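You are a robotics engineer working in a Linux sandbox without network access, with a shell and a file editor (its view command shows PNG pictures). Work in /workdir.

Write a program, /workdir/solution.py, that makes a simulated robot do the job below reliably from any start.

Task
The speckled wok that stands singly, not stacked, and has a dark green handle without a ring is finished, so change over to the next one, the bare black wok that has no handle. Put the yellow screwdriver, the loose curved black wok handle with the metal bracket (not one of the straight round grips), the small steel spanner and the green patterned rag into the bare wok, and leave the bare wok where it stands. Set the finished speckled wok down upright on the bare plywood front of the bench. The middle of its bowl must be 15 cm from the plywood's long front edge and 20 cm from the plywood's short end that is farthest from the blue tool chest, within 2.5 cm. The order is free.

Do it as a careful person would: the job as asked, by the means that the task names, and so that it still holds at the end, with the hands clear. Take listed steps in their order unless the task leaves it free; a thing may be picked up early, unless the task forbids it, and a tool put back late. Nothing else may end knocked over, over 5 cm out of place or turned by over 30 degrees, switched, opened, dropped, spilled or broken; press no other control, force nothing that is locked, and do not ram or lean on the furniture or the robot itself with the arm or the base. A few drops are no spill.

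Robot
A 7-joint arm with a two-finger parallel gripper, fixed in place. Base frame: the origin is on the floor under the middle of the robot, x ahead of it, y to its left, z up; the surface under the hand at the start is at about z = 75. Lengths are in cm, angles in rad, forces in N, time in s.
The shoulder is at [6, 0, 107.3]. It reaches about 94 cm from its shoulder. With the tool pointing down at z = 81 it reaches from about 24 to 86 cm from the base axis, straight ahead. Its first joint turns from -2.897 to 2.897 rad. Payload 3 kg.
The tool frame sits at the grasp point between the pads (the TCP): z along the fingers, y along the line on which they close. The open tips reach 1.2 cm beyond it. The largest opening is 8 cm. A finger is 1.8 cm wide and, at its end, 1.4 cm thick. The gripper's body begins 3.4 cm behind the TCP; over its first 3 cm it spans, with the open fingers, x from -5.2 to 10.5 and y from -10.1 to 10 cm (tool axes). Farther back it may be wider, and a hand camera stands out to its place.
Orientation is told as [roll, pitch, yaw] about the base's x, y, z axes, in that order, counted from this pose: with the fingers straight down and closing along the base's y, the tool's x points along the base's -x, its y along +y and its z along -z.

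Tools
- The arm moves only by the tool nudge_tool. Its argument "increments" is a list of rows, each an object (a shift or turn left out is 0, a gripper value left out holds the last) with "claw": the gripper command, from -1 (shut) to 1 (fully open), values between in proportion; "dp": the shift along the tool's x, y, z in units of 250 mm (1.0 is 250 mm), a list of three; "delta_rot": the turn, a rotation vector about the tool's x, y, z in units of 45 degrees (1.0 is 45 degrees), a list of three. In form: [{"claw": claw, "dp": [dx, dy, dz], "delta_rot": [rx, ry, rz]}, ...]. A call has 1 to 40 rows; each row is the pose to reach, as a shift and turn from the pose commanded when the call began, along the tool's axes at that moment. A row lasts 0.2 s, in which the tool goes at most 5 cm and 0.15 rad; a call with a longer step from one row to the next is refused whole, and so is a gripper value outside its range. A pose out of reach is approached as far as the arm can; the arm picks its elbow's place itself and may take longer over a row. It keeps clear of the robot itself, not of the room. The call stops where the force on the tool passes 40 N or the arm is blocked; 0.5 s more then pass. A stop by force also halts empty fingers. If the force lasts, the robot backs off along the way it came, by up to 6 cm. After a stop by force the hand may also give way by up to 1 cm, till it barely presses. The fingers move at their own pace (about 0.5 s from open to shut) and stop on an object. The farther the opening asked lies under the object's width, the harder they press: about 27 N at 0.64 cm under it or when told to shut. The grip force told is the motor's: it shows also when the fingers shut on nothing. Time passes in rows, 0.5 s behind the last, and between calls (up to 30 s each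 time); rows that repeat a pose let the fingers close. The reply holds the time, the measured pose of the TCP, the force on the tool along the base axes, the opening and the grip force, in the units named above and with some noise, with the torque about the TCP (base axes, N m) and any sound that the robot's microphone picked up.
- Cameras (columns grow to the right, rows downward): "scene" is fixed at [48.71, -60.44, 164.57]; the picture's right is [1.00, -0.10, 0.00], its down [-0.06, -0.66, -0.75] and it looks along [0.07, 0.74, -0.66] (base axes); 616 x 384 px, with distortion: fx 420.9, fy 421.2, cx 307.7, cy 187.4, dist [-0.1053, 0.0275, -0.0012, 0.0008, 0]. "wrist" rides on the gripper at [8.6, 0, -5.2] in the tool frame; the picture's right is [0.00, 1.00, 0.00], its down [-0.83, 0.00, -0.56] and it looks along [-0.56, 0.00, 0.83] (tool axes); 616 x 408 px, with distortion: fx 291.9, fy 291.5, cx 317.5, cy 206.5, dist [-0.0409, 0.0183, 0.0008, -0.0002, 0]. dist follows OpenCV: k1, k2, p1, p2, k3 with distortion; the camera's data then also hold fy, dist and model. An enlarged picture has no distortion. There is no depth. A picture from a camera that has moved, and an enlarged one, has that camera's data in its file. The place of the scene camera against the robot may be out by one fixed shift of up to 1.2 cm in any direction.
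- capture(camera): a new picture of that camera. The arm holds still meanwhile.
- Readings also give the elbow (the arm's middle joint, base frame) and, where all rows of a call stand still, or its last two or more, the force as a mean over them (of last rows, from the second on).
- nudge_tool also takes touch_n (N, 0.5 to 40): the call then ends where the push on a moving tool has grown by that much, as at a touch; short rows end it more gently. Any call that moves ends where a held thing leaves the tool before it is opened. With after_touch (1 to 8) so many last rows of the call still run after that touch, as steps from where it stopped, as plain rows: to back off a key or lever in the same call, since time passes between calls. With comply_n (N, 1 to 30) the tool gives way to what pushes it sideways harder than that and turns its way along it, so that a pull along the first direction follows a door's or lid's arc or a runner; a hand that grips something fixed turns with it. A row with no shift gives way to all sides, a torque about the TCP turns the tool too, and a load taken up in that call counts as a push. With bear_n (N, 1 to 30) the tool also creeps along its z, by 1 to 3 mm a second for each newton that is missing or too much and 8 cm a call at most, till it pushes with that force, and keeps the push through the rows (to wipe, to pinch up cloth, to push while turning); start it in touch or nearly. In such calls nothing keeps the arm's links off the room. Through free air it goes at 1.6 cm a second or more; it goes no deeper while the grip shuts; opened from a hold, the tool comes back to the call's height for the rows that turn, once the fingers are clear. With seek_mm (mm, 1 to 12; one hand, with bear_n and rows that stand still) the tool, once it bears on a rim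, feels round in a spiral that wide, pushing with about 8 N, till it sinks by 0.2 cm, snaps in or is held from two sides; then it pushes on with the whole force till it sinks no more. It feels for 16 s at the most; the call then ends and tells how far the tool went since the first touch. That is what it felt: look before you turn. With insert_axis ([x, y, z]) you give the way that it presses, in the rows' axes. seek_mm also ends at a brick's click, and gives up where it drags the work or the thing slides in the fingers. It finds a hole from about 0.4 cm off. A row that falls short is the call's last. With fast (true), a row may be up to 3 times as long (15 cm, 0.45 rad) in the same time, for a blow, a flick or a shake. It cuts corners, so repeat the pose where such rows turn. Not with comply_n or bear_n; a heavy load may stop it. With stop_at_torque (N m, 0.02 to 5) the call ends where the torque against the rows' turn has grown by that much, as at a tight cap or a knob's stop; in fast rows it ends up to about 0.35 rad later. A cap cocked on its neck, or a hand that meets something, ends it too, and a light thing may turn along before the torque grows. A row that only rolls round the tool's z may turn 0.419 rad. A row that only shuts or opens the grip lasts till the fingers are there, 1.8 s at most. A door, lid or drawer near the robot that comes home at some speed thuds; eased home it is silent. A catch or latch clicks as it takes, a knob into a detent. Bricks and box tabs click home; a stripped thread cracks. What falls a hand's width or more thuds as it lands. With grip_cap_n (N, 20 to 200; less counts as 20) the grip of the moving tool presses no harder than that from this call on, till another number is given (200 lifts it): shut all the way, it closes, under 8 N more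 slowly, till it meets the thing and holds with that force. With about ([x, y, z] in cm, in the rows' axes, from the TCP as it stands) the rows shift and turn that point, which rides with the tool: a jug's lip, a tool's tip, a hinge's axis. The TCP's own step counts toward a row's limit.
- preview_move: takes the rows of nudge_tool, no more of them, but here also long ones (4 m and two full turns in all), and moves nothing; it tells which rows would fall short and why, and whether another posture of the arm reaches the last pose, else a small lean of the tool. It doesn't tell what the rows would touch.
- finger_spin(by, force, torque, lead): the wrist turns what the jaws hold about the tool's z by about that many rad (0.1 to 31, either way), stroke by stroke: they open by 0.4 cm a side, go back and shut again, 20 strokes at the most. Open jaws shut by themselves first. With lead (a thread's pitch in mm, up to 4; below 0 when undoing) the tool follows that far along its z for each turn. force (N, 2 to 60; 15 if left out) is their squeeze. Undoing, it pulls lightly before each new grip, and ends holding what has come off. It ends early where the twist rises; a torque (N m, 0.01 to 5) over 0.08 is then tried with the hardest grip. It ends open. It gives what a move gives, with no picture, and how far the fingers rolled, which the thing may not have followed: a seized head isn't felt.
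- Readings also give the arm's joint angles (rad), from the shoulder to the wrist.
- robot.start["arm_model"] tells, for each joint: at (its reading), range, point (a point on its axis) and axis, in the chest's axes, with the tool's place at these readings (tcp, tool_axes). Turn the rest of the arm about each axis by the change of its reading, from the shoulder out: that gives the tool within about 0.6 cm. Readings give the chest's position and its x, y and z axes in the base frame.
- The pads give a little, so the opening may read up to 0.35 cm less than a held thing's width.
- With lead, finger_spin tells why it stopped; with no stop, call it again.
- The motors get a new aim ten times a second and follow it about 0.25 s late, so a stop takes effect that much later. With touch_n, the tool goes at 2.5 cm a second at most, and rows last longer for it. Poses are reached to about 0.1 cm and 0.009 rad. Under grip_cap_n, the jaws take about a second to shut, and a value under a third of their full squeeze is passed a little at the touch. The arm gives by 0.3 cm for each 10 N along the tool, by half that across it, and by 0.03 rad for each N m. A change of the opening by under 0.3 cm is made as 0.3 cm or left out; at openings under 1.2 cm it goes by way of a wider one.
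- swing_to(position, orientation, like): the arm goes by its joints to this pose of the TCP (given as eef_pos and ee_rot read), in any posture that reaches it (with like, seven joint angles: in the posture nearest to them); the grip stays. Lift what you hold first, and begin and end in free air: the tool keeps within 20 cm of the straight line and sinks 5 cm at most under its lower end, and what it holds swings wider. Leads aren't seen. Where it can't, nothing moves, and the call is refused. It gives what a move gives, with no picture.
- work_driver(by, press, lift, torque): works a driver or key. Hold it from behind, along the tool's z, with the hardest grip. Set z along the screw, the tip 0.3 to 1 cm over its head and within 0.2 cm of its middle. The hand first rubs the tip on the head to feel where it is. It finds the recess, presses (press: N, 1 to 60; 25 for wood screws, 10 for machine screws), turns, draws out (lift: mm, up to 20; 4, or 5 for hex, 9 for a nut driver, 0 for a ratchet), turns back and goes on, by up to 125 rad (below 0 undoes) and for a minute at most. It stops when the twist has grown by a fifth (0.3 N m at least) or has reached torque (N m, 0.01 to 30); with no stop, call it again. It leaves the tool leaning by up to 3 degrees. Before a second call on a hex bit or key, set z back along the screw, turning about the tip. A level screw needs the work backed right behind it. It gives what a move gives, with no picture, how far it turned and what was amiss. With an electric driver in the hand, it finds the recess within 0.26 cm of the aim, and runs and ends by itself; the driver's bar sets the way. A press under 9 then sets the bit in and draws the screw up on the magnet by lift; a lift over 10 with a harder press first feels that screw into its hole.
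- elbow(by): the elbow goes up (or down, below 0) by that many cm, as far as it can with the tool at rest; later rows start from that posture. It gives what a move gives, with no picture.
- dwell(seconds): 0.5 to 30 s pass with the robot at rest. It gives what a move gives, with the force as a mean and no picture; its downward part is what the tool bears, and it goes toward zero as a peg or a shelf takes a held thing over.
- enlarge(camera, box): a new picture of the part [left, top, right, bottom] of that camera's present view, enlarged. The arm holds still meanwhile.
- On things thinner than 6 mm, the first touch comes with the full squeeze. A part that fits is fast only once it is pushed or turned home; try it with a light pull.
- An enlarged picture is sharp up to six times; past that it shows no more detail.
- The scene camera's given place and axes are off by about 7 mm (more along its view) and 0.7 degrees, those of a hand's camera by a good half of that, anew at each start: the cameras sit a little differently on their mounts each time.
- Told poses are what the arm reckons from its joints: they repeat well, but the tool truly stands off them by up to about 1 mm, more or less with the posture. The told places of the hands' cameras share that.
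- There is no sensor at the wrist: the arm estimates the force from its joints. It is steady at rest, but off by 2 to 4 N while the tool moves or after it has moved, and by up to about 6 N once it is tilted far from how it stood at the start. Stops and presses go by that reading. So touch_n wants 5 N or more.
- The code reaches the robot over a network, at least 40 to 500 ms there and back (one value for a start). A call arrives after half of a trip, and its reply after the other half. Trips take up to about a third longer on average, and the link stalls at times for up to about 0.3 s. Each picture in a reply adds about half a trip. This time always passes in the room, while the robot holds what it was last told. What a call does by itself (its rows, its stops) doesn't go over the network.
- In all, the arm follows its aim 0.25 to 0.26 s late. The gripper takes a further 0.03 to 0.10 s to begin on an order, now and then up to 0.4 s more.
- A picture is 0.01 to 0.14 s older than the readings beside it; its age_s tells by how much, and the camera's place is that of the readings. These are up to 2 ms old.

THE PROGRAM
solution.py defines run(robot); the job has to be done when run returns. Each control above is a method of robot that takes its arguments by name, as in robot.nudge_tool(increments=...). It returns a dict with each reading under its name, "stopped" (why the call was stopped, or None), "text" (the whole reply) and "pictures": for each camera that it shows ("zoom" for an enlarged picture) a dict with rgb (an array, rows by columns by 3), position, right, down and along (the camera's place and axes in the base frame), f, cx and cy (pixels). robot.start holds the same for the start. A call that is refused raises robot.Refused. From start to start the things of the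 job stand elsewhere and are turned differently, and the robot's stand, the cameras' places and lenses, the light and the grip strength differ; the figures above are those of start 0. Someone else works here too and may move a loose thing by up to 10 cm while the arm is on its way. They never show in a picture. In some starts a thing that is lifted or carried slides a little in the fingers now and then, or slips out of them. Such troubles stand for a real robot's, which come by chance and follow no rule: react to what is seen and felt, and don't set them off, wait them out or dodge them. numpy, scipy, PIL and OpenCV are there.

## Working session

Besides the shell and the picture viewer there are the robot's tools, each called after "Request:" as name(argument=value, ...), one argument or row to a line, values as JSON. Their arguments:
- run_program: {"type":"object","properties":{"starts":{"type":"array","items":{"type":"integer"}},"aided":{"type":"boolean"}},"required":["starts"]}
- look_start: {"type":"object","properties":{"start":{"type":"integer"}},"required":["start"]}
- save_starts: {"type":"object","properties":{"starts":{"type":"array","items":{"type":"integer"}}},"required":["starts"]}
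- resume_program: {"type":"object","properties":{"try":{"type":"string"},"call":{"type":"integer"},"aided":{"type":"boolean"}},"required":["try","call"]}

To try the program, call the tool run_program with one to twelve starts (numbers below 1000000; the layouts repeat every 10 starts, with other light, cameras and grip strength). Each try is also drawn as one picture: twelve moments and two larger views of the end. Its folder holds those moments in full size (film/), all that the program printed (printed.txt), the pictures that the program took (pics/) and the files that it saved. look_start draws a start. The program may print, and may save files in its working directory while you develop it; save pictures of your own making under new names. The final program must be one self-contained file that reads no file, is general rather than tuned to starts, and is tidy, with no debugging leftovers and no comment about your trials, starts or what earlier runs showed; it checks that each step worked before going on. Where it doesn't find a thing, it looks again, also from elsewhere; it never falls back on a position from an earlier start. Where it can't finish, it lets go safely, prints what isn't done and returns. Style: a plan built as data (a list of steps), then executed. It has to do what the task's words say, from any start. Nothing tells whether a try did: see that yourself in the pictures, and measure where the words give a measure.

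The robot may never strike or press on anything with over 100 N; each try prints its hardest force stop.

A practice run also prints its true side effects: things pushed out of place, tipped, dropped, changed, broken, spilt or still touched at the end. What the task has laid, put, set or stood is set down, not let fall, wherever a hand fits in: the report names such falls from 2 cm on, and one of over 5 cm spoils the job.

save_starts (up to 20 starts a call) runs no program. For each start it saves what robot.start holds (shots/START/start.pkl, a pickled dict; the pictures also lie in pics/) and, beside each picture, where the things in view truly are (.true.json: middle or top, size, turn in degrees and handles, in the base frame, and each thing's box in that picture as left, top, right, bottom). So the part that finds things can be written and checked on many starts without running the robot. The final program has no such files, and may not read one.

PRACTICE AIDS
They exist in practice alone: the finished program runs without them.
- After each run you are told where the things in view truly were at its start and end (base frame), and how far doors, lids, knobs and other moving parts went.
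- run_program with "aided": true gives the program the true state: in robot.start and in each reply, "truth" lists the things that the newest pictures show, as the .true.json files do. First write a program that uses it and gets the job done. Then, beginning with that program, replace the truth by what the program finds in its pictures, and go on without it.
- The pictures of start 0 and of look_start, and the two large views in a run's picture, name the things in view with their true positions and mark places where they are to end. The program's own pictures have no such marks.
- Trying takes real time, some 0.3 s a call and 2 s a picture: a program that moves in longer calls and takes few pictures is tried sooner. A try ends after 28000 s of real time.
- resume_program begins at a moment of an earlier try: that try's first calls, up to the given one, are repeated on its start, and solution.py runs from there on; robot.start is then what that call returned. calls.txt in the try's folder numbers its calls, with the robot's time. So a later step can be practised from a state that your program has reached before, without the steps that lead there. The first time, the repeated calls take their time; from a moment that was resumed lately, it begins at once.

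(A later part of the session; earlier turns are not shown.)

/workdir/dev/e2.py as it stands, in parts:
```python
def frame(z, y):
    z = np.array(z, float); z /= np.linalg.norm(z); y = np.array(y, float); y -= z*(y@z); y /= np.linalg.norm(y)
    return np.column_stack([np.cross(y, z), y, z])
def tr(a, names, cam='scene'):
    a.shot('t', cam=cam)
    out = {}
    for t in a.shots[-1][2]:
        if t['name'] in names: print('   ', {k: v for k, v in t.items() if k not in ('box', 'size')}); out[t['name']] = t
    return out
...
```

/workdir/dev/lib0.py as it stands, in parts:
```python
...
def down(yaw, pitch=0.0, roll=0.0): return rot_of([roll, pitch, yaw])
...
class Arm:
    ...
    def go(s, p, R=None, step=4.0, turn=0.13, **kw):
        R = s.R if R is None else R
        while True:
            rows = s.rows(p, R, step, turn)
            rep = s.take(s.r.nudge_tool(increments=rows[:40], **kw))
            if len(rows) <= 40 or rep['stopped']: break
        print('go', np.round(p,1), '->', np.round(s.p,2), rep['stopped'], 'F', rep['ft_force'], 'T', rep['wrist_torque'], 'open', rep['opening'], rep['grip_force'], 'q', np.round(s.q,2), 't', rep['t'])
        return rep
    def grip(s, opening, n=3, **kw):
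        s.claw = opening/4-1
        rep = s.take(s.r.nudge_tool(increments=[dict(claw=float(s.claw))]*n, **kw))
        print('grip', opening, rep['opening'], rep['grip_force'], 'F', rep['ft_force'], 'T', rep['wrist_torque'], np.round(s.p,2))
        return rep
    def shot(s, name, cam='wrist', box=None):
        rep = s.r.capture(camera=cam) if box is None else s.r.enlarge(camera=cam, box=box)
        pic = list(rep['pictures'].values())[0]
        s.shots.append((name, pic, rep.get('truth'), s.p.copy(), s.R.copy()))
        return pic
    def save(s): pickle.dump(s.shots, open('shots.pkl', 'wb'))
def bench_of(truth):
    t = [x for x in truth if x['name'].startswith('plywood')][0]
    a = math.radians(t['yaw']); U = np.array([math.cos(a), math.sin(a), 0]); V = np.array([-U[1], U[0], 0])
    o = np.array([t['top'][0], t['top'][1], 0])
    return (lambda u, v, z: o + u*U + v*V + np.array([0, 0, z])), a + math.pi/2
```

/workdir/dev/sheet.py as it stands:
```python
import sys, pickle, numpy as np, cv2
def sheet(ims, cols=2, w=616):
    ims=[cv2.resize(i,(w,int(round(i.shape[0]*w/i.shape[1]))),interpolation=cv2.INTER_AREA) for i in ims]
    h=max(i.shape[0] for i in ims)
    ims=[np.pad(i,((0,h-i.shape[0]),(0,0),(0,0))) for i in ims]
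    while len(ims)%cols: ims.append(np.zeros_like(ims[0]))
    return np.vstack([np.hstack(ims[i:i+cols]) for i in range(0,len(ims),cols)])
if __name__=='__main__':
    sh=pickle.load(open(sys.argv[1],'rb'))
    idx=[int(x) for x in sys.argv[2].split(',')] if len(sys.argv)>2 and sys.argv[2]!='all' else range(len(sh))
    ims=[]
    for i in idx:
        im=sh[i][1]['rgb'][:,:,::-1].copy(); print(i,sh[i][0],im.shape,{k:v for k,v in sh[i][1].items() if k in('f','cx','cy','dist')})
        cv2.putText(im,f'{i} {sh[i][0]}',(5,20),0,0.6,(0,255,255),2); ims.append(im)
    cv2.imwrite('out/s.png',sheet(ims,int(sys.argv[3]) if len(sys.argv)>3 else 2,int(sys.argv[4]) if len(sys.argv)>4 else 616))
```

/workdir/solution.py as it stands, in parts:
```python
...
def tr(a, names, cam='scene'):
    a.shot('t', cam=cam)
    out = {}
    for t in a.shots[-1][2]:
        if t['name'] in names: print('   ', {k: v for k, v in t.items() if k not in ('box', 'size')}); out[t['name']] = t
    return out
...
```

View /workdir/out/s.png

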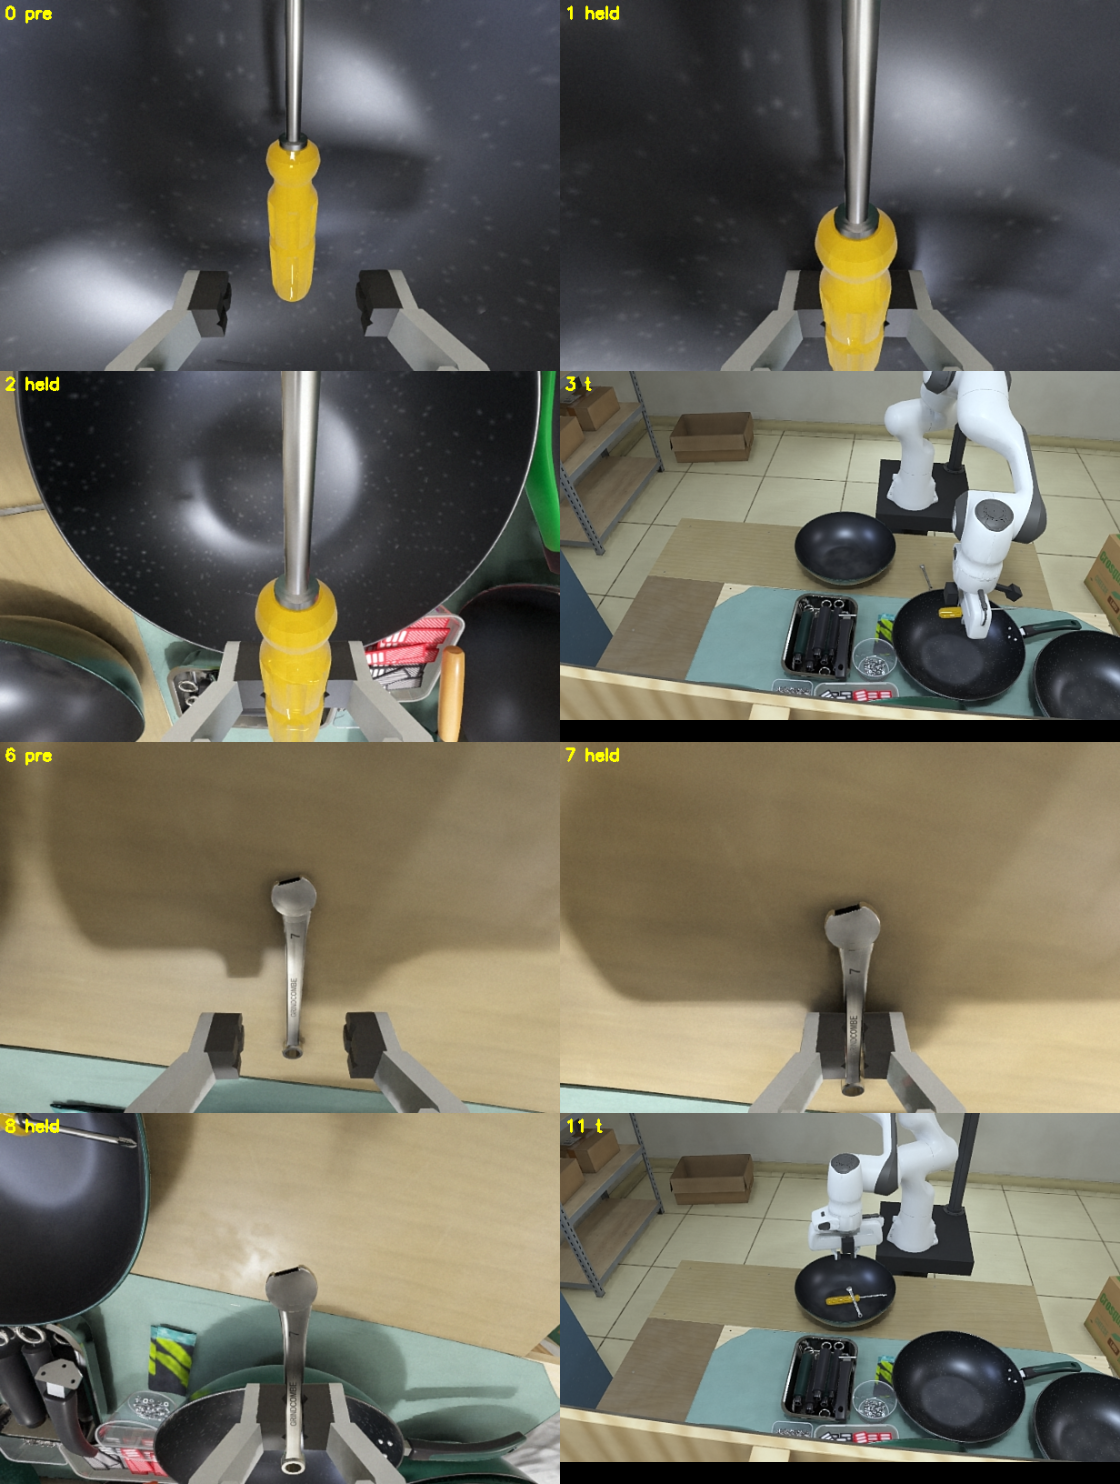

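```bash
cd /workdir; sed -n '1,9p' dev/e2.py >> dev/lib0.py; cat > dev/e3.py <<'E'
def run(robot):
    a = Arm(robot)
    B, yaw = bench_of(robot.start['truth'])
    T = {t['name']: t for t in robot.start['truth']}
    w = T['speckled wok']; c = np.array(w['centre']); ah = math.radians(w['yaw']) + math.pi
    for off, tilt, depth in [(0.6, 0.45, 1.5), (0.6, 0.45, 2.8)]:
        an = ah + off; e = np.array([math.cos(an), math.sin(an), 0]); Z = np.array([0, 0, 1.0])
        rim = np.array([c[0], c[1], 83.8]) + 15.8*e
        z = -e*math.sin(tilt) - Z*math.cos(tilt)
        R = frame(z, e)
        a.grip(4)
        a.go(rim - 14*z, R); a.go(rim - 3*z); a.shot('pre')
        print(robot.dwell(seconds=1)['ft_force'])
        a.go(rim + depth*z, step=1, touch_n=8); a.grip(0, n=5); a.shot('held'); tr(a, ['speckled wok'])
        p0 = a.p.copy()
        for h in (1, 2, 4, 7):
            a.go(p0 + [0, 0, h], R, step=1); tr(a, ['speckled wok'])
        a.shot('up')
        r = robot.dwell(seconds=2); print(r['ft_force'], r['wrist_torque']); tr(a, ['speckled wok'])
        a.go(p0, R, step=1); a.grip(4); a.go(rim - 14*z, R); c = np.array(tr(a, ['speckled wok'])['speckled wok']['centre'])
    a.save()
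E
cat dev/lib0.py dev/e3.py > solution.py
```

```text
(no output)
```

Request:
run_program(
  starts=[0],
  aided=true,
)

```text
start 0: the program ran to its end; ended at 62 s after 48 calls; force stops 0; side effects: none; picture: runs/005_start0/film.png
truly, at the start (base frame, cm): screwdriver middle [47.0, 65.0, 77.3], turned 51.0 degrees; bare wok middle [48.4, 18.7, 79.1], turned -45.0 degrees; wok handle middle [69.4, 44.7, 80.2], turned -133.0 degrees; spanner middle [24.5, 25.9, 75.2], turned -24.0 degrees; speckled wok middle [48.7, 62.6, 79.4], turned -29.0 degrees; plywood bench front top [47.0, 18.0, 75.0], turned -45.0 degrees; patterned rag middle [56.8, 46.6, 75.2], its own corners [[53.0, 40.8, 75.5], [50.9, 43.8, 75.3], [60.3, 52.0, 75.3], [62.5, 49.0, 75.5]], 41% lying open; wok handle middle [27.8, 74.4, 81.1], turned -29.0 degrees
truly, at the end (base frame, cm): screwdriver middle [48.7, 63.9, 76.8], turned 53.0 degrees; bare wok middle [48.4, 18.7, 79.1], turned -45.0 degrees; wok handle middle [69.4, 44.7, 80.2], turned -133.0 degrees; spanner middle [24.5, 25.9, 75.2], turned -24.0 degrees; speckled wok middle [49.0, 62.1, 79.4], turned -32.0 degrees; plywood bench front top [47.0, 18.0, 75.0], turned -45.0 degrees; patterned rag middle [56.8, 46.6, 75.2], its own corners [[53.0, 40.8, 75.5], [50.9, 43.8, 75.3], [60.3, 52.0, 75.3], [62.5, 49.0, 75.5]], 41% lying open; screw middle [35.2, 68.6, 81.8], turned 58.0 degrees; wok handle middle [28.5, 74.7, 81.1], turned -31.0 degrees; screw middle [36.6, 69.7, 80.7], turned 58.0 degrees; screw middle [37.0, 71.5, 81.8], turned 58.0 degrees; ring-handled wok middle [24.7, 97.6, 82.5], turned -23.0 degrees; speckled riveted wok middle [26.2, 96.6, 80.6], turned -21.0 degrees; clear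 screw tub middle [66.6, 52.2, 78.0], turned -45.0 degrees
 4.02 0.0 F [-1.0, 0.5, -0.9] T [0.07, -0.05, -0.08] [27.05 60.8  96.29]
go [27.  60.1 96.4] -> [27.   60.14 96.41] None F [-1.2, 0.4, -0.5] T [0.08, -0.04, -0.11] open 4.02 0.1 q [ 1.25  0.33  0.07  1.96 -0.65  0.8   0.09] t 35.2
go [31.8 60.6 86.5] -> [31.74 60.58 86.47] None F [-1.2, -0.8, -1.7] T [0.16, -0.19, -0.2] open 4.02 0.2 q [ 1.21  0.55  0.01  1.89 -0.75  0.63  0.16] t 36.7
[-1.1, -0.7, -1.8]
go [34.3 60.8 81.3] -> [34.28 60.78 81.28] None F [-1.2, 1.3, -1.4] T [-0.11, 0.03, -0.12] open 4.02 0.1 q [ 1.19  0.68 -0.02  1.82 -0.79  0.56  0.18] t 42.1
grip 0 0.31 26.5 F [0.5, 0.2, 0.3] T [-0.19, -0.3, -0.43] [34.31 60.76 81.33]
    {'name': 'speckled wok', 'centre': [48.8, 62.2, 79.4], 'yaw': -31.0, 'tilt': 0, 'foot_top_z': [75.0, 83.8]}
go [34.3 60.8 82.3] -> [34.31 60.78 81.98] None F [-1.7, 0.3, -7.4] T [-0.04, -0.1, -0.32] open 0.31 27.1 q [ 1.17  0.67  0.    1.82 -0.76  0.58  0.14] t 46.0
    {'name': 'speckled wok', 'centre': [48.8, 62.3, 79.6], 'yaw': -31.0, 'tilt': 2, 'foot_top_z': [74.5, 84.8]}
go [34.3 60.8 83.3] -> [34.28 60.75 83.6 ] None F [-0.6, -0.3, -8.8] T [0.06, 0.28, -0.3] open 0.47 27.4 q [ 1.18  0.63  0.    1.85 -0.77  0.57  0.14] t 47.6
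    {'name': 'speckled wok', 'centre': [48.5, 62.4, 80.2], 'yaw': -31.0, 'tilt': 6, 'foot_top_z': [73.4, 86.9]}
go [34.3 60.8 85.3] -> [34.26 60.74 85.29] None F [-0.2, 1.8, -9.4] T [-0.2, 0.36, -0.22] open 0.62 27.1 q [ 1.18  0.6   0.    1.85 -0.76  0.61  0.14] t 49.3
    {'name': 'speckled wok', 'centre': [48.2, 62.2, 80.7], 'yaw': -31.0, 'tilt': 11, 'foot_top_z': [72.2, 89.2]}
go [34.3 60.8 88.3] -> [34.26 60.8  88.4 ] None F [-3.4, 0.2, -7.8] T [-0.15, 0.54, -0.28] open 0.94 26.8 q [ 1.16  0.54  0.03  1.86 -0.72  0.65  0.08] t 51.3
    {'name': 'speckled wok', 'centre': [47.4, 62.1, 81.6], 'yaw': -33.0, 'tilt': 20, 'foot_top_z': [69.9, 93.4]}
[-2.9, 0.5, -8.1] [-0.09, 0.45, -0.29]
    {'name': 'speckled wok', 'centre': [47.4, 62.1, 81.6], 'yaw': -33.0, 'tilt': 20, 'foot_top_z': [69.9, 93.3]}
go [34.3 60.8 81.3] -> [34.37 60.78 81.52] None F [-0.8, 0.5, -3.3] T [0.3, 0.19, -0.21] open 0.31 27.5 q [ 1.2   0.68 -0.04  1.83 -0.81  0.54  0.2 ] t 57.9
grip 4 4.02 0.1 F [-1.4, 0.3, -1.1] T [-0.02, -0.15, -0.11] [34.46 60.77 81.32]
go [27.  60.1 96.4] -> [26.95 60.06 96.42] None F [-1.3, 0.6, -2.1] T [-0.02, -0.23, -0.12] open 4.02 0.2 q [ 1.22  0.33  0.1   1.96 -0.65  0.8   0.09] t 61.3
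    {'name': 'speckled wok', 'centre': [49.0, 62.1, 79.4], 'yaw': -32.0, 'tilt': 0, 'foot_top_z': [75.0, 83.8]}
```

```bash
cd /workdir; head -c 2900 runs/005_start0/printed.txt | cut -c1-130; python3 dev/sheet.py runs/005_start0/shots.pkl 9,10,15,16 2 616 >/dev/null
```

```text
grip 4 4.02 0.1 F [0.1, 0.0, 0.0] T [0.0, 0.02, 0.0] [ 19.05  47.15 111.74]
go [26.9 60.5 96.4] -> [26.85 60.59 96.4 ] None F [-1.9, 0.1, -0.4] T [0.08, -0.11, 0.02] open 4.02 0.1 q [ 1.25  0.35  0.08  1.94
go [31.7 61.  86.5] -> [31.66 60.99 86.52] None F [-1.2, 1.5, -1.4] T [-0.01, -0.22, -0.13] open 4.02 0.1 q [ 1.24  0.56 -0.02  1.
[-1.0, 1.3, -1.6]
go [33.6 61.2 82.4] -> [33.7  61.16 82.39] None F [-1.8, 0.8, -1.3] T [-0.04, -0.2, -0.21] open 4.02 0.1 q [ 1.23  0.66 -0.04  1.8
grip 0 0.31 27.2 F [-1.9, 1.0, -1.6] T [-0.4, -0.41, 0.09] [33.68 61.18 82.41]
    {'name': 'speckled wok', 'centre': [48.7, 62.6, 79.4], 'yaw': -30.0, 'tilt': 0, 'foot_top_z': [75.0, 83.8]}
go [33.7 61.2 83.4] -> [33.74 61.13 83.16] None F [-0.9, 1.7, -6.7] T [-0.16, -0.04, -0.01] open 0.31 27.0 q [ 1.21  0.65 -0.02  1
    {'name': 'speckled wok', 'centre': [48.7, 62.3, 79.6], 'yaw': -30.0, 'tilt': 2, 'foot_top_z': [74.5, 84.8]}
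go [33.7 61.2 84.4] -> [33.64 61.25 84.73] None F [-2.6, 1.0, -7.2] T [-0.36, 0.23, -0.26] open 0.47 27.2 q [ 1.23  0.61 -0.04  1.
    {'name': 'speckled wok', 'centre': [48.3, 62.3, 80.1], 'yaw': -31.0, 'tilt': 6, 'foot_top_z': [73.5, 86.7]}
go [33.7 61.2 86.4] -> [33.54 61.2  86.35] None F [0.2, -0.4, -7.4] T [0.08, 0.42, -0.08] open 0.62 26.5 q [ 1.22  0.58 -0.02  1.8
    {'name': 'speckled wok', 'centre': [47.9, 62.2, 80.6], 'yaw': -31.0, 'tilt': 10, 'foot_top_z': [72.3, 89.0]}
go [33.7 61.2 89.4] -> [33.69 61.15 89.43] None F [-0.5, 0.8, -9.7] T [-0.01, 0.33, -0.12] open 0.9 27.0 q [ 1.2   0.52 -0.    1.8
    {'name': 'speckled wok', 'centre': [47.1, 62.1, 81.6], 'yaw': -32.0, 'tilt': 19, 'foot_top_z': [70.1, 93.0]}
[-0.9, 1.0, -9.4] [-0.03, 0.29, -0.12]
    {'name': 'speckled wok', 'centre': [47.1, 62.1, 81.6], 'yaw': -32.0, 'tilt': 19, 'foot_top_z': [70.1, 93.0]}
go [33.7 61.2 82.4] -> [33.67 61.22 82.57] None F [-1.5, -0.9, -4.2] T [0.36, 0.05, -0.16] open 0.31 27.2 q [ 1.23  0.66 -0.04  1.
grip 4 4.02 0.1 F [-0.9, 0.4, -1.9] T [0.09, -0.13, -0.09] [33.69 61.21 82.57]
go [26.9 60.5 96.4] -> [27.07 60.75 96.33] None F [-0.8, 0.5, -1.0] T [-0.03, -0.02, -0.09] open 4.02 0.0 q [ 1.24  0.36  0.08  1.
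    {'name': 'speckled wok', 'centre': [48.8, 62.2, 79.4], 'yaw': -31.0, 'tilt': 0, 'foot_top_z': [75.0, 83.8]}
grip 4 4.02 0.0 F [-1.0, 0.5, -0.9] T [0.07, -0.05, -0.08] [27.05 60.8  96.29]
go [27.  60.1 96.4] -> [27.   60.14 96.41] None F [-1.2, 0.4, -0.5] T [0.08, -0.04, -0.11] open 4.02 0.1 q [ 1.25  0.33  0.07  1.9
go [31.8 60.6 86.5] -> [31.74 60.58 86.47] None F [-1.2, -0.8, -1.7] T [0.16, -0.19, -0.2] open 4.02 0.2 q [ 1.21  0.55  0.01  1.8
[-
```

View /workdir/out/s.png

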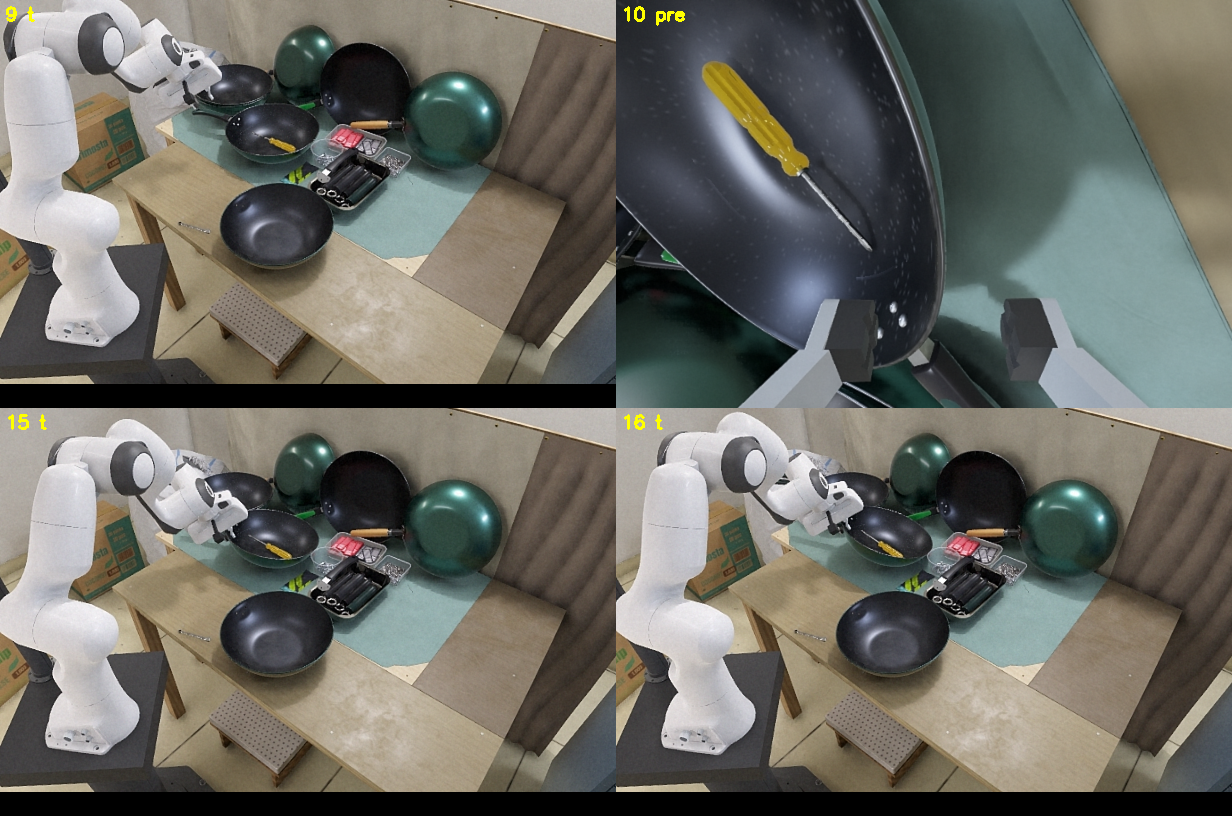

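```bash
cd /workdir; cat > dev/e4.py <<'E'
import cv2
def proj(pic, P):
    d = np.array(P) - pic['position']; z = d @ pic['along']
    x, y = d @ pic['right']/z, d @ pic['down']/z
    k = 1 + pic['dist'][0]*(x*x+y*y) + pic['dist'][1]*(x*x+y*y)**2
    return pic['cx'] + pic['f']*x*k, pic['cy'] + pic['f']*y*k
def zoom(a, name, cam, P, w):
    pic = a.shot('tmp', cam=cam); a.shots.pop(); x, y = proj(pic, P)
    a.shot(name, cam=cam, box=[int(x-w), int(y-w*.66), int(x+w), int(y+w*.66)])
def run(robot):
    a = Arm(robot)
    B, yaw = bench_of(robot.start['truth'])
    T = {t['name']: t for t in robot.start['truth']}
    w = T['speckled wok']; c = np.array(w['centre']); ah = math.radians(w['yaw']) + math.pi
    e = np.array([math.cos(ah), math.sin(ah), 0]); n = np.array([-e[1], e[0], 0])
    P = c + 23*e + [0,0,3]
    R = down(ah - math.pi/2, -0.75)
    a.go(P + 20*n + [0,0,15], R)
    a.go(P + 20*n + [0,0,3.5], R); a.shot('side'); zoom(a, 'sidez', 'wrist', P, 150)
    a.go(P + 20*n + [0,0,15], R)
    R = down(yaw, 0); P = B(-25, 0, 100)
    a.grip(2)
    a.go(P, R); zoom(a, 'g1', 'scene', P + [0,0,6], 70)
    R = down(yaw+math.pi/2, 0)
    a.go(P, R); zoom(a, 'g2', 'scene', P + [0,0,6], 70)
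    R = down(yaw, -0.9)
    a.go(P, R); zoom(a, 'g3', 'scene', P + [0,0,3], 70)
    # loose handle from the side
    P = np.array(T['wok handle']['centre'])
    R = down(yaw - math.pi/2, -0.6)
    a.grip(8)
    a.go(P - 12*B(1,0,0) + 12*B(0,0,0) + [0,0,25], R)
    a.go(P - 10*B(1,0,0) + 10*B(0,0,0) + [0,0,14], R); a.shot('loose')
    a.save()
E
cat dev/lib0.py dev/e4.py > solution.py
```

```text
(no output)
```

Request:
run_program(
  starts=[3],
  aided=true,
)

```text
start 3: the program ran to its end; ended at 26 s after 20 calls; force stops 0; side effects: none; picture: runs/006_start3/film.png
truly, at the start (base frame, cm): screwdriver middle [74.2, 12.7, 77.3], turned 6.0 degrees; bare wok middle [42.5, -21.0, 79.1], turned -90.0 degrees; wok handle middle [75.6, -17.5, 80.2], turned -178.0 degrees; spanner middle [46.0, 3.9, 75.2], turned -165.0 degrees; speckled wok middle [73.7, 9.8, 79.4], turned -75.0 degrees; plywood bench front top [41.0, -20.5, 75.0], turned -90.0 degrees; patterned rag middle [68.1, -7.2, 75.2], its own corners [[61.3, -8.6, 75.5], [62.0, -5.0, 75.3], [74.4, -5.9, 75.3], [73.8, -9.5, 75.5]], 41% lying open; eye bolt middle [63.8, -23.8, 79.6], turned -90.0 degrees; eye bolt middle [63.0, -20.5, 79.1], turned -90.0 degrees; eye bolt middle [63.9, -28.8, 77.0], turned -90.0 degrees; eye bolt middle [65.7, -25.5, 77.0], turned -90.0 degrees; eye bolt middle [65.1, -18.9, 77.0], turned -90.0 degrees; thick round grip middle [72.3, -23.8, 79.6], turned -90.0 degrees; thin round grip middle [71.5, -20.5, 79.1], turned -90.0 degrees
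truly, at the end (base frame, cm): screwdriver middle [74.2, 12.7, 77.3], turned 6.0 degrees; bare wok middle [42.5, -21.0, 79.1], turned -90.0 degrees; wok handle middle [75.6, -17.5, 80.2], turned -178.0 degrees; speckled wok middle [73.7, 9.8, 79.4], turned -75.0 degrees; plywood bench front top [41.0, -20.5, 75.0], turned -90.0 degrees; patterned rag middle [68.1, -7.2, 75.2], its own corners [[61.3, -8.6, 75.5], [62.0, -5.0, 75.3], [74.4, -5.9, 75.3], [73.8, -9.5, 75.5]], 41% lying open; clear screw tub middle [79.0, -9.9, 78.0], turned -90.0 degrees; thin round grip middle [71.5, -20.5, 79.1], turned -90.0 degrees; thick round grip middle [73.7, -18.9, 77.0], turned -90.0 degrees; thick round grip middle [72.3, -23.8, 79.6], turned -90.0 degrees; grip pad middle [90.7, -11.4, 78.3], turned -71.0 degrees; grip pad middle [89.6, -6.4, 76.9], turned -83.0 degrees; grip pad middle [90.0, -9.3, 76.9], turned -82.0 degrees; eyeless round grip middle [72.0, -22.2, 77.0], turned -90.0 degrees; grip pad middle [91.8, -6.1, 77.7], turned -84.0 degrees; eye bolt middle [65.1, -18.9, 77.0], turned -90.0 degrees
go [48.4 26.8 97.4] -> [48.46 26.83 97.37] None F [-0.6, 0.5, 2.4] T [-0.08, -0.14, -0.2] open 8.0 0.1 q [-0.87 -0.38  1.41  2.74 -0.39 -0.27  0.82] t 3.8
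go [48.4 26.8 85.9] -> [48.55 26.81 87.28] None F [0.7, -0.1, 2.0] T [0.02, -0.06, -0.04] open 8.0 0.1 q [-1.58 -0.53  2.25  2.71  0.01 -0.57  0.6 ] t 5.2
go [48.4 26.8 97.4] -> [48.38 26.9  97.39] None F [0.0, 0.3, 1.0] T [0.14, -0.21, 0.07] open 8.0 0.0 q [-0.84 -0.28  1.54  2.76  0.25 -0.28  0.28] t 7.1
grip 2 2.04 0.1 F [0.7, 0.9, 0.7] T [0.01, -0.04, 0.13] [48.4  26.9  97.38]
go [ 41.    4.5 100. ] -> [ 41.02   4.41 100.09] None F [-0.3, -0.2, -0.9] T [0.06, -0.07, -0.19] open 2.04 0.1 q [-0.36 -0.58  0.51  2.76  0.34  0.92 -0.14] t 10.9
go [ 41.    4.5 100. ] -> [ 41.07   4.51 100.  ] None F [0.1, 0.0, 0.2] T [0.0, -0.07, -0.05] open 2.04 0.0 q [-0.08 -0.52  0.22  2.78  0.13  0.88 -1.55] t 14.5
go [ 41.    4.5 100. ] -> [41.05  4.54 99.95] None F [0.1, 1.6, 1.0] T [-0.05, -0.03, -0.16] open 2.04 0.1 q [-0.4  -0.86  0.78  3.03  1.44  0.52 -1.45] t 17.6
grip 8 8.0 0.1 F [-0.1, 1.0, 1.0] T [0.0, -0.01, -0.13] [41.05  4.47 99.95]
go [ 75.6  -5.5 105.2] -> [ 75.61  -5.39 105.16] None F [4.1, -0.4, -0.2] T [0.27, 0.22, -0.22] open 8.0 0.0 q [-2.18 -1.26  1.59  1.44  0.72  1.33  1.15] t 24.0
go [75.6 -7.5 94.2] -> [75.64 -7.47 94.2 ] None F [3.6, 0.6, 0.3] T [0.17, 0.28, -0.27] open 8.0 0.0 q [-2.19 -1.37  1.71  1.54  0.81  1.15  1.16] t 25.3
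```

```bash
cd /workdir; python3 dev/sheet.py $(ls -d runs/*/ | tail -1)shots.pkl all 2 616
```

```text
0 side (408, 616, 3) {'f': 291.9, 'cx': 317.5, 'cy': 206.5, 'dist': array([-0.0409,  0.0183,  0.0008, -0.0002,  0.    ])}
1 sidez (411, 616, 3) {'f': 590.3, 'cx': 306.7, 'cy': 130.2}
2 g1 (385, 616, 3) {'f': 1960.9, 'cx': -159.3, 'cy': 460.1}
3 g2 (385, 616, 3) {'f': 1960.9, 'cx': -159.3, 'cy': 460.1}
4 g3 (385, 616, 3) {'f': 1968.2, 'cx': -152.3, 'cy': 419.6}
5 loose (408, 616, 3) {'f': 291.9, 'cx': 317.5, 'cy': 206.5, 'dist': array([-0.0409,  0.0183,  0.0008, -0.0002,  0.    ])}
```

View /workdir/out/s.png

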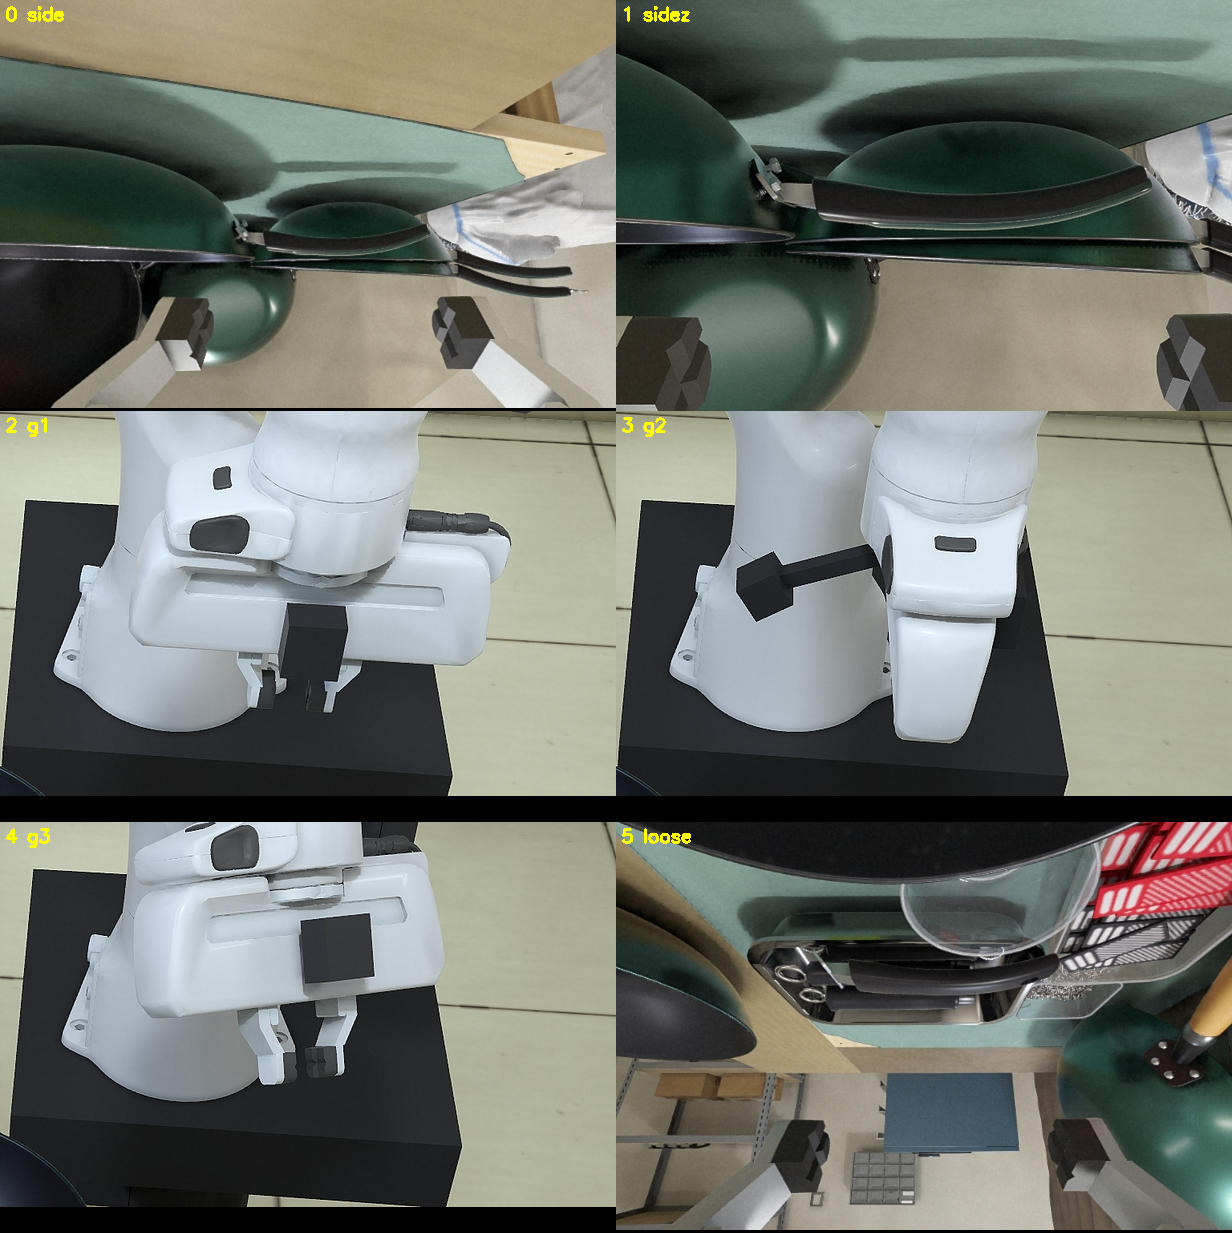

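```bash
cd /workdir; cat > dev/rect.py <<'E'
import numpy as np, cv2, math, pickle
def project(pic, P):
    d = np.asarray(P, float) - pic['position']; z = d @ pic['along']
    x, y = d @ pic['right']/z, d @ pic['down']/z
    if 'dist' in pic:
        k1,k2,p1,p2,k3 = pic['dist']; r2 = x*x+y*y; k = 1+k1*r2+k2*r2*r2
        x, y = x*k+2*p1*x*y+p2*(r2+2*x*x), y*k+p1*(r2+2*y*y)+2*p2*x*y
    return np.stack([pic['cx'] + pic['f']*x, pic['cy'] + pic.get('fy', pic['f'])*y], -1)
def plane(pic, o, a, b, ra, rb, s=40, grid=1):
    A, Bm = np.meshgrid(np.arange(ra[0], ra[1], 1/s), np.arange(rb[1], rb[0], -1/s))
    uv = project(pic, o + A[..., None]*a + Bm[..., None]*b).astype(np.float32)
    im = cv2.remap(pic['rgb'][:, :, ::-1], uv[..., 0], uv[..., 1], cv2.INTER_CUBIC)
    im = (255*(im/255.)**0.6).astype(np.uint8)
    for x in range(math.ceil(ra[0]), int(ra[1])):
        for y in range(math.ceil(rb[0]), int(rb[1])):
            cv2.circle(im, (int((x-ra[0])*s), int((rb[1]-y)*s)), 1, (0, 0, 255), -1)
        if x % 2 == 0: cv2.putText(im, str(x), (int((x-ra[0])*s)-8, 12), 0, .4, (0, 255, 255))
    for y in range(math.ceil(rb[0]), int(rb[1])): cv2.putText(im, str(y), (0, int((rb[1]-y)*s)+4), 0, .4, (0, 255, 255))
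    return im
E
python3 - <<'E'
import sys; sys.path.insert(0,'dev')
from rect import *
sh=pickle.load(open('runs/006_start3/shots.pkl','rb'))
ah=math.radians(-74.5+180); e=np.array([math.cos(ah),math.sin(ah),0]); Z=np.array([0,0,1.])
a=plane(sh[0][1],np.array([73.7,9.8,0]),e,Z,(6,36),(74,87))
ah=math.radians(2); e=np.array([math.cos(ah),math.sin(ah),0])
b=plane(sh[5][1],np.array([75.6,-17.5,0]),e,Z,(-15,15),(74,87))
cv2.imwrite('out/s.png',np.vstack([a,b]))
E
```

```text
(no output)
```

View /workdir/out/s.png

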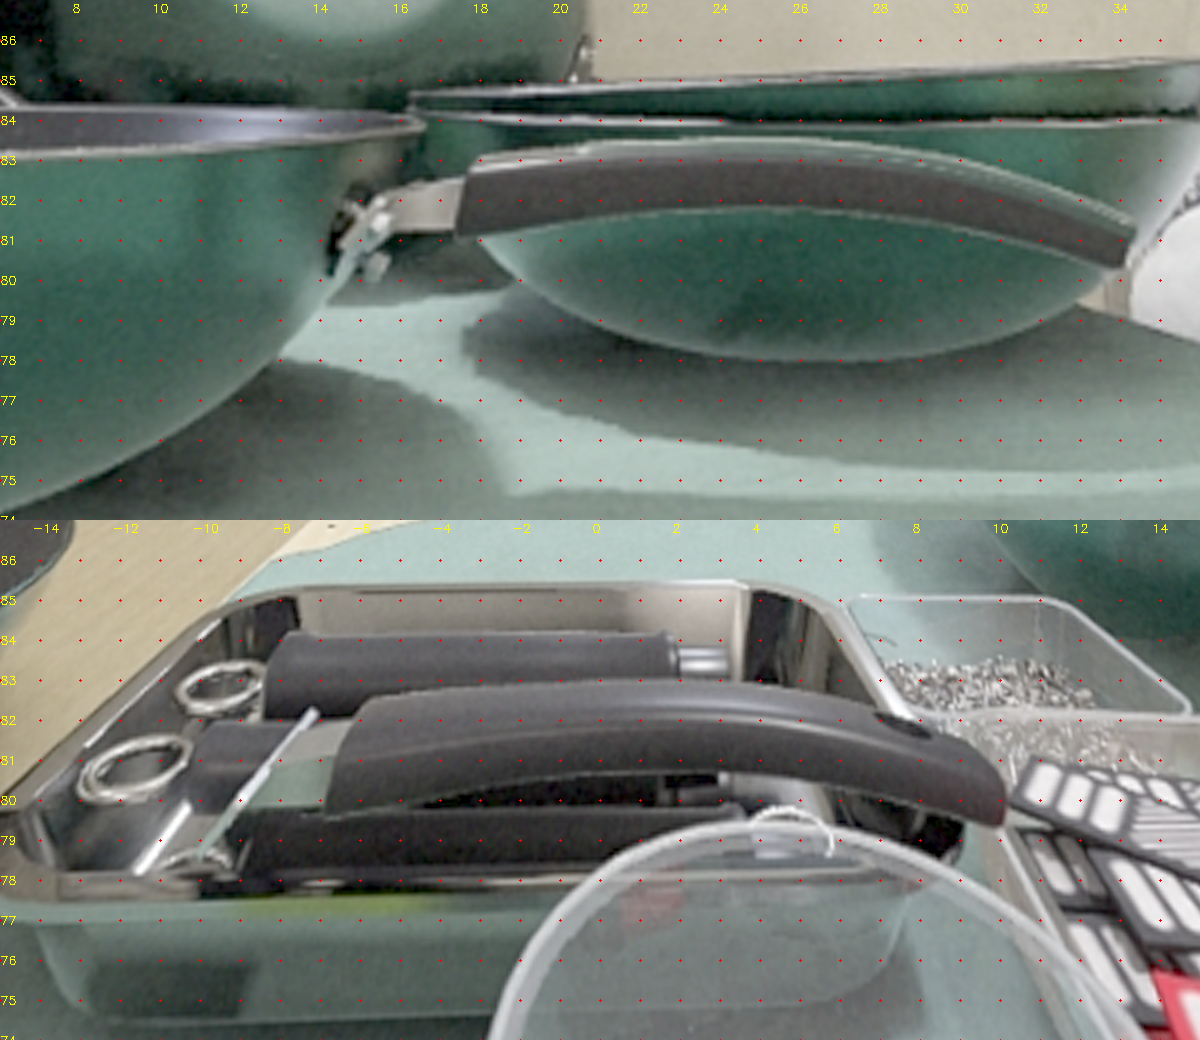

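```bash
cd /workdir; cat > dev/e5.py <<'E'
def run(robot):
    a = Arm(robot)
    B, yaw = bench_of(robot.start['truth'])
    T = {t['name']: t for t in robot.start['truth']}
    w = T['speckled wok']; Z = np.array([0, 0, 1.0])
    def lift(R, p0):
        for h in (1, 2, 4):
            a.go(p0 + [0, 0, h], R, step=1); tr(a, ['speckled wok'])
        a.shot('up')
        r = robot.dwell(seconds=5); print(r['ft_force'], r['wrist_torque']); tr(a, ['speckled wok'])
        a.go(p0, R, step=1)
    for mode, cap in [('rim', 200), ('rim', 20), ('cross', 200)]:
        print('=====', mode, cap)
        c = np.array(w['centre']); ah = math.radians(w['yaw']) + math.pi; c[2] = 0
        e = np.array([math.cos(ah), math.sin(ah), 0]); n = np.cross(Z, e)
        if mode == 'rim':
            tilt = 0.35
            z = -e*math.sin(tilt) - Z*math.cos(tilt); R = frame(z, e)
            g = c + 15.65*e + 83.4*Z
            a.grip(2.0, grip_cap_n=cap)
            a.go(g - 14*z, R); a.go(g - 3*z - 0.3*e); a.shot('pre')
            print(robot.dwell(seconds=1)['ft_force'])
            a.go(g - 0.3*e, step=0.5); a.grip(0, n=6); a.go(g); a.shot('held'); tr(a, ['speckled wok'])
            lift(R, g); a.grip(2); a.go(g - 14*z, R)
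        else:
            tilt = 0.42
            z = -e*math.sin(tilt) - Z*math.cos(tilt); R = frame(z, -n)
            if R[:, 0] @ e > 0: R = frame(z, n)
            g = c + 18.9*e + 82.0*Z
            a.grip(5.0, grip_cap_n=cap)
            a.go(g - 14*z, R); a.go(g - 3*z); a.shot('pre')
            a.go(g, step=0.5); a.grip(0, n=6); a.shot('held'); tr(a, ['speckled wok'])
            lift(R, g); a.grip(5); a.go(g - 14*z, R)
        w = tr(a, ['speckled wok'])['speckled wok']
    a.save()
E
sed -i "s/print('go', np.round(p,1), '->', np.round(s.p,2), rep\['stopped'\]/print('go', np.round(s.p,2), (rep['stopped'] or '')[:40]/; s/'q', np.round(s.q,2), 't', rep\['t'\])/)/; s/if k not in ('box', 'size')/if k in ('name','centre','yaw','tilt','own_corners')/" dev/lib0.py
cat dev/lib0.py dev/e5.py > solution.py
```

```text
(no output)
```

Request:
run_program(
  starts=[0],
  aided=true,
)

```text
start 0: the program ran to its end; ended at 93 s after 67 calls; force stops 0; side effects: none; picture: runs/007_start0/film.png
truly, at the start (base frame, cm): screwdriver middle [47.0, 65.0, 77.3], turned 51.0 degrees; bare wok middle [48.4, 18.7, 79.1], turned -45.0 degrees; wok handle middle [69.4, 44.7, 80.2], turned -133.0 degrees; spanner middle [24.5, 25.9, 75.2], turned -24.0 degrees; speckled wok middle [48.7, 62.6, 79.4], turned -29.0 degrees; plywood bench front top [47.0, 18.0, 75.0], turned -45.0 degrees; patterned rag middle [56.8, 46.6, 75.2], its own corners [[53.0, 40.8, 75.5], [50.9, 43.8, 75.3], [60.3, 52.0, 75.3], [62.5, 49.0, 75.5]], 41% lying open; wok handle middle [27.8, 74.4, 81.1], turned -29.0 degrees
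truly, at the end (base frame, cm): screwdriver middle [47.7, 64.1, 76.7], turned 53.0 degrees; bare wok middle [48.4, 18.7, 79.1], turned -45.0 degrees; wok handle middle [69.4, 44.7, 80.2], turned -133.0 degrees; spanner middle [24.5, 25.9, 75.2], turned -24.0 degrees; speckled wok middle [48.6, 63.1, 79.4], turned -29.0 degrees; plywood bench front top [47.0, 18.0, 75.0], turned -45.0 degrees; patterned rag middle [56.8, 46.6, 75.2], its own corners [[53.0, 40.8, 75.5], [50.9, 43.8, 75.3], [60.3, 52.0, 75.3], [62.5, 49.0, 75.5]], 41% lying open; wok handle middle [27.5, 74.7, 81.1], turned -29.0 degrees; screw middle [36.1, 72.0, 81.8], turned 61.0 degrees; screw middle [34.5, 69.0, 81.8], turned 61.0 degrees; screw middle [35.8, 70.2, 80.7], turned 61.0 degrees; ring-handled wok middle [24.5, 97.8, 82.5], turned -22.0 degrees; speckled riveted wok middle [26.2, 96.6, 80.6], turned -21.0 degrees; wooden-handled wok middle [54.8, 98.3, 87.4], turned -44.0 degrees
, -0.27, -0.03] open 0.47 17.0
    {'name': 'speckled wok', 'centre': [48.9, 62.8, 80.0], 'yaw': -30.0, 'tilt': 5}
go [34.97 70.57 84.11]  F [3.0, -1.6, 1.4] T [-0.11, -0.26, -0.25] open 0.39 15.2
    {'name': 'speckled wok', 'centre': [48.9, 62.8, 79.4], 'yaw': -29.0, 'tilt': 0}
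go [34.61 70.72 85.21]  F [0.5, -0.9, -6.3] T [0.16, -0.04, -0.34] open 0.35 14.8
    {'name': 'speckled wok', 'centre': [48.3, 63.3, 79.8], 'yaw': -29.0, 'tilt': 3}
go [34.77 70.81 87.42]  F [-1.0, 0.6, -10.5] T [0.39, 0.66, -0.14] open 0.31 16.8
    {'name': 'speckled wok', 'centre': [48.1, 63.6, 80.4], 'yaw': -29.0, 'tilt': 8}
[-0.9, 0.8, -10.1] [0.36, 0.64, -0.13]
    {'name': 'speckled wok', 'centre': [48.1, 63.6, 80.4], 'yaw': -29.0, 'tilt': 8}
go [34.94 70.64 84.24]  F [-3.4, -2.3, 6.1] T [-0.2, -0.17, -0.03] open 0.35 17.1
grip 2 1.99 0.0 F [0.6, -0.4, 1.7] T [0.03, -0.21, -0.07] [35.09 70.64 84.44]
go [30.61 72.92 95.71]  F [-1.2, 0.2, -2.0] T [-0.13, -0.15, -0.15] open 2.03 0.1
    {'name': 'speckled wok', 'centre': [48.7, 63.1, 79.4], 'yaw': -29.0, 'tilt': 0}
===== cross 200
grip 5.0 5.03 0.0 F [-1.1, 0.3, -1.1] T [0.0, -0.19, -0.07] [30.63 72.9  95.73]
go [27.16 74.97 94.77]  F [-0.7, 0.2, -0.9] T [0.08, -0.1, -0.18] open 5.03 0.1
go [31.08 72.95 84.78]  F [-0.6, 0.7, -1.2] T [0.01, -0.18, -0.11] open 5.03 0.0
go [32.13 72.28 82.05]  F [-2.1, 1.0, 0.7] T [0.11, -0.06, 0.03] open 5.03 0.0
grip 0 3.0 27.0 F [-1.1, 0.7, -0.2] T [0.06, -0.1, -0.13] [32.17 72.3  82.04]
    {'name': 'speckled wok', 'centre': [48.7, 63.1, 79.4], 'yaw': -29.0, 'tilt': 0}
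go [32.27 72.23 82.8 ]  F [-0.9, 0.3, -6.2] T [0.19, -0.09, -0.14] open 3.0 27.0
    {'name': 'speckled wok', 'centre': [48.7, 63.1, 79.6], 'yaw': -29.0, 'tilt': 2}
go [32.09 72.27 84.1 ]  F [-0.4, 0.5, -6.2] T [0.21, 0.17, -0.32] open 3.0 26.7
    {'name': 'speckled wok', 'centre': [48.4, 63.3, 80.0], 'yaw': -29.0, 'tilt': 5}
go [32.06 72.42 86.05]  F [-1.7, 1.3, -11.8] T [0.67, 1.1, -0.15] open 3.0 26.8
    {'name': 'speckled wok', 'centre': [48.4, 63.3, 81.7], 'yaw': -29.0, 'tilt': 6}
[-1.5, 1.1, -11.8] [0.74, 1.16, -0.1]
    {'name': 'speckled wok', 'centre': [48.4, 63.4, 81.6], 'yaw': -29.0, 'tilt': 6}
go [32.18 72.17 82.16]  F [-2.8, 1.3, -4.4] T [0.15, -0.08, -0.19] open 3.0 27.6
grip 5 5.03 0.1 F [-1.1, 0.2, -0.9] T [0.11, -0.09, -0.13] [32.14 72.19 82.31]
go [27.3  75.   94.55]  F [-0.4, 0.9, -1.2] T [-0.04, 0.06, -0.21] open 5.03 0.1
    {'name': 'speckled wok', 'centre': [48.6, 63.1, 79.4], 'yaw': -29.0, 'tilt': 0}
```

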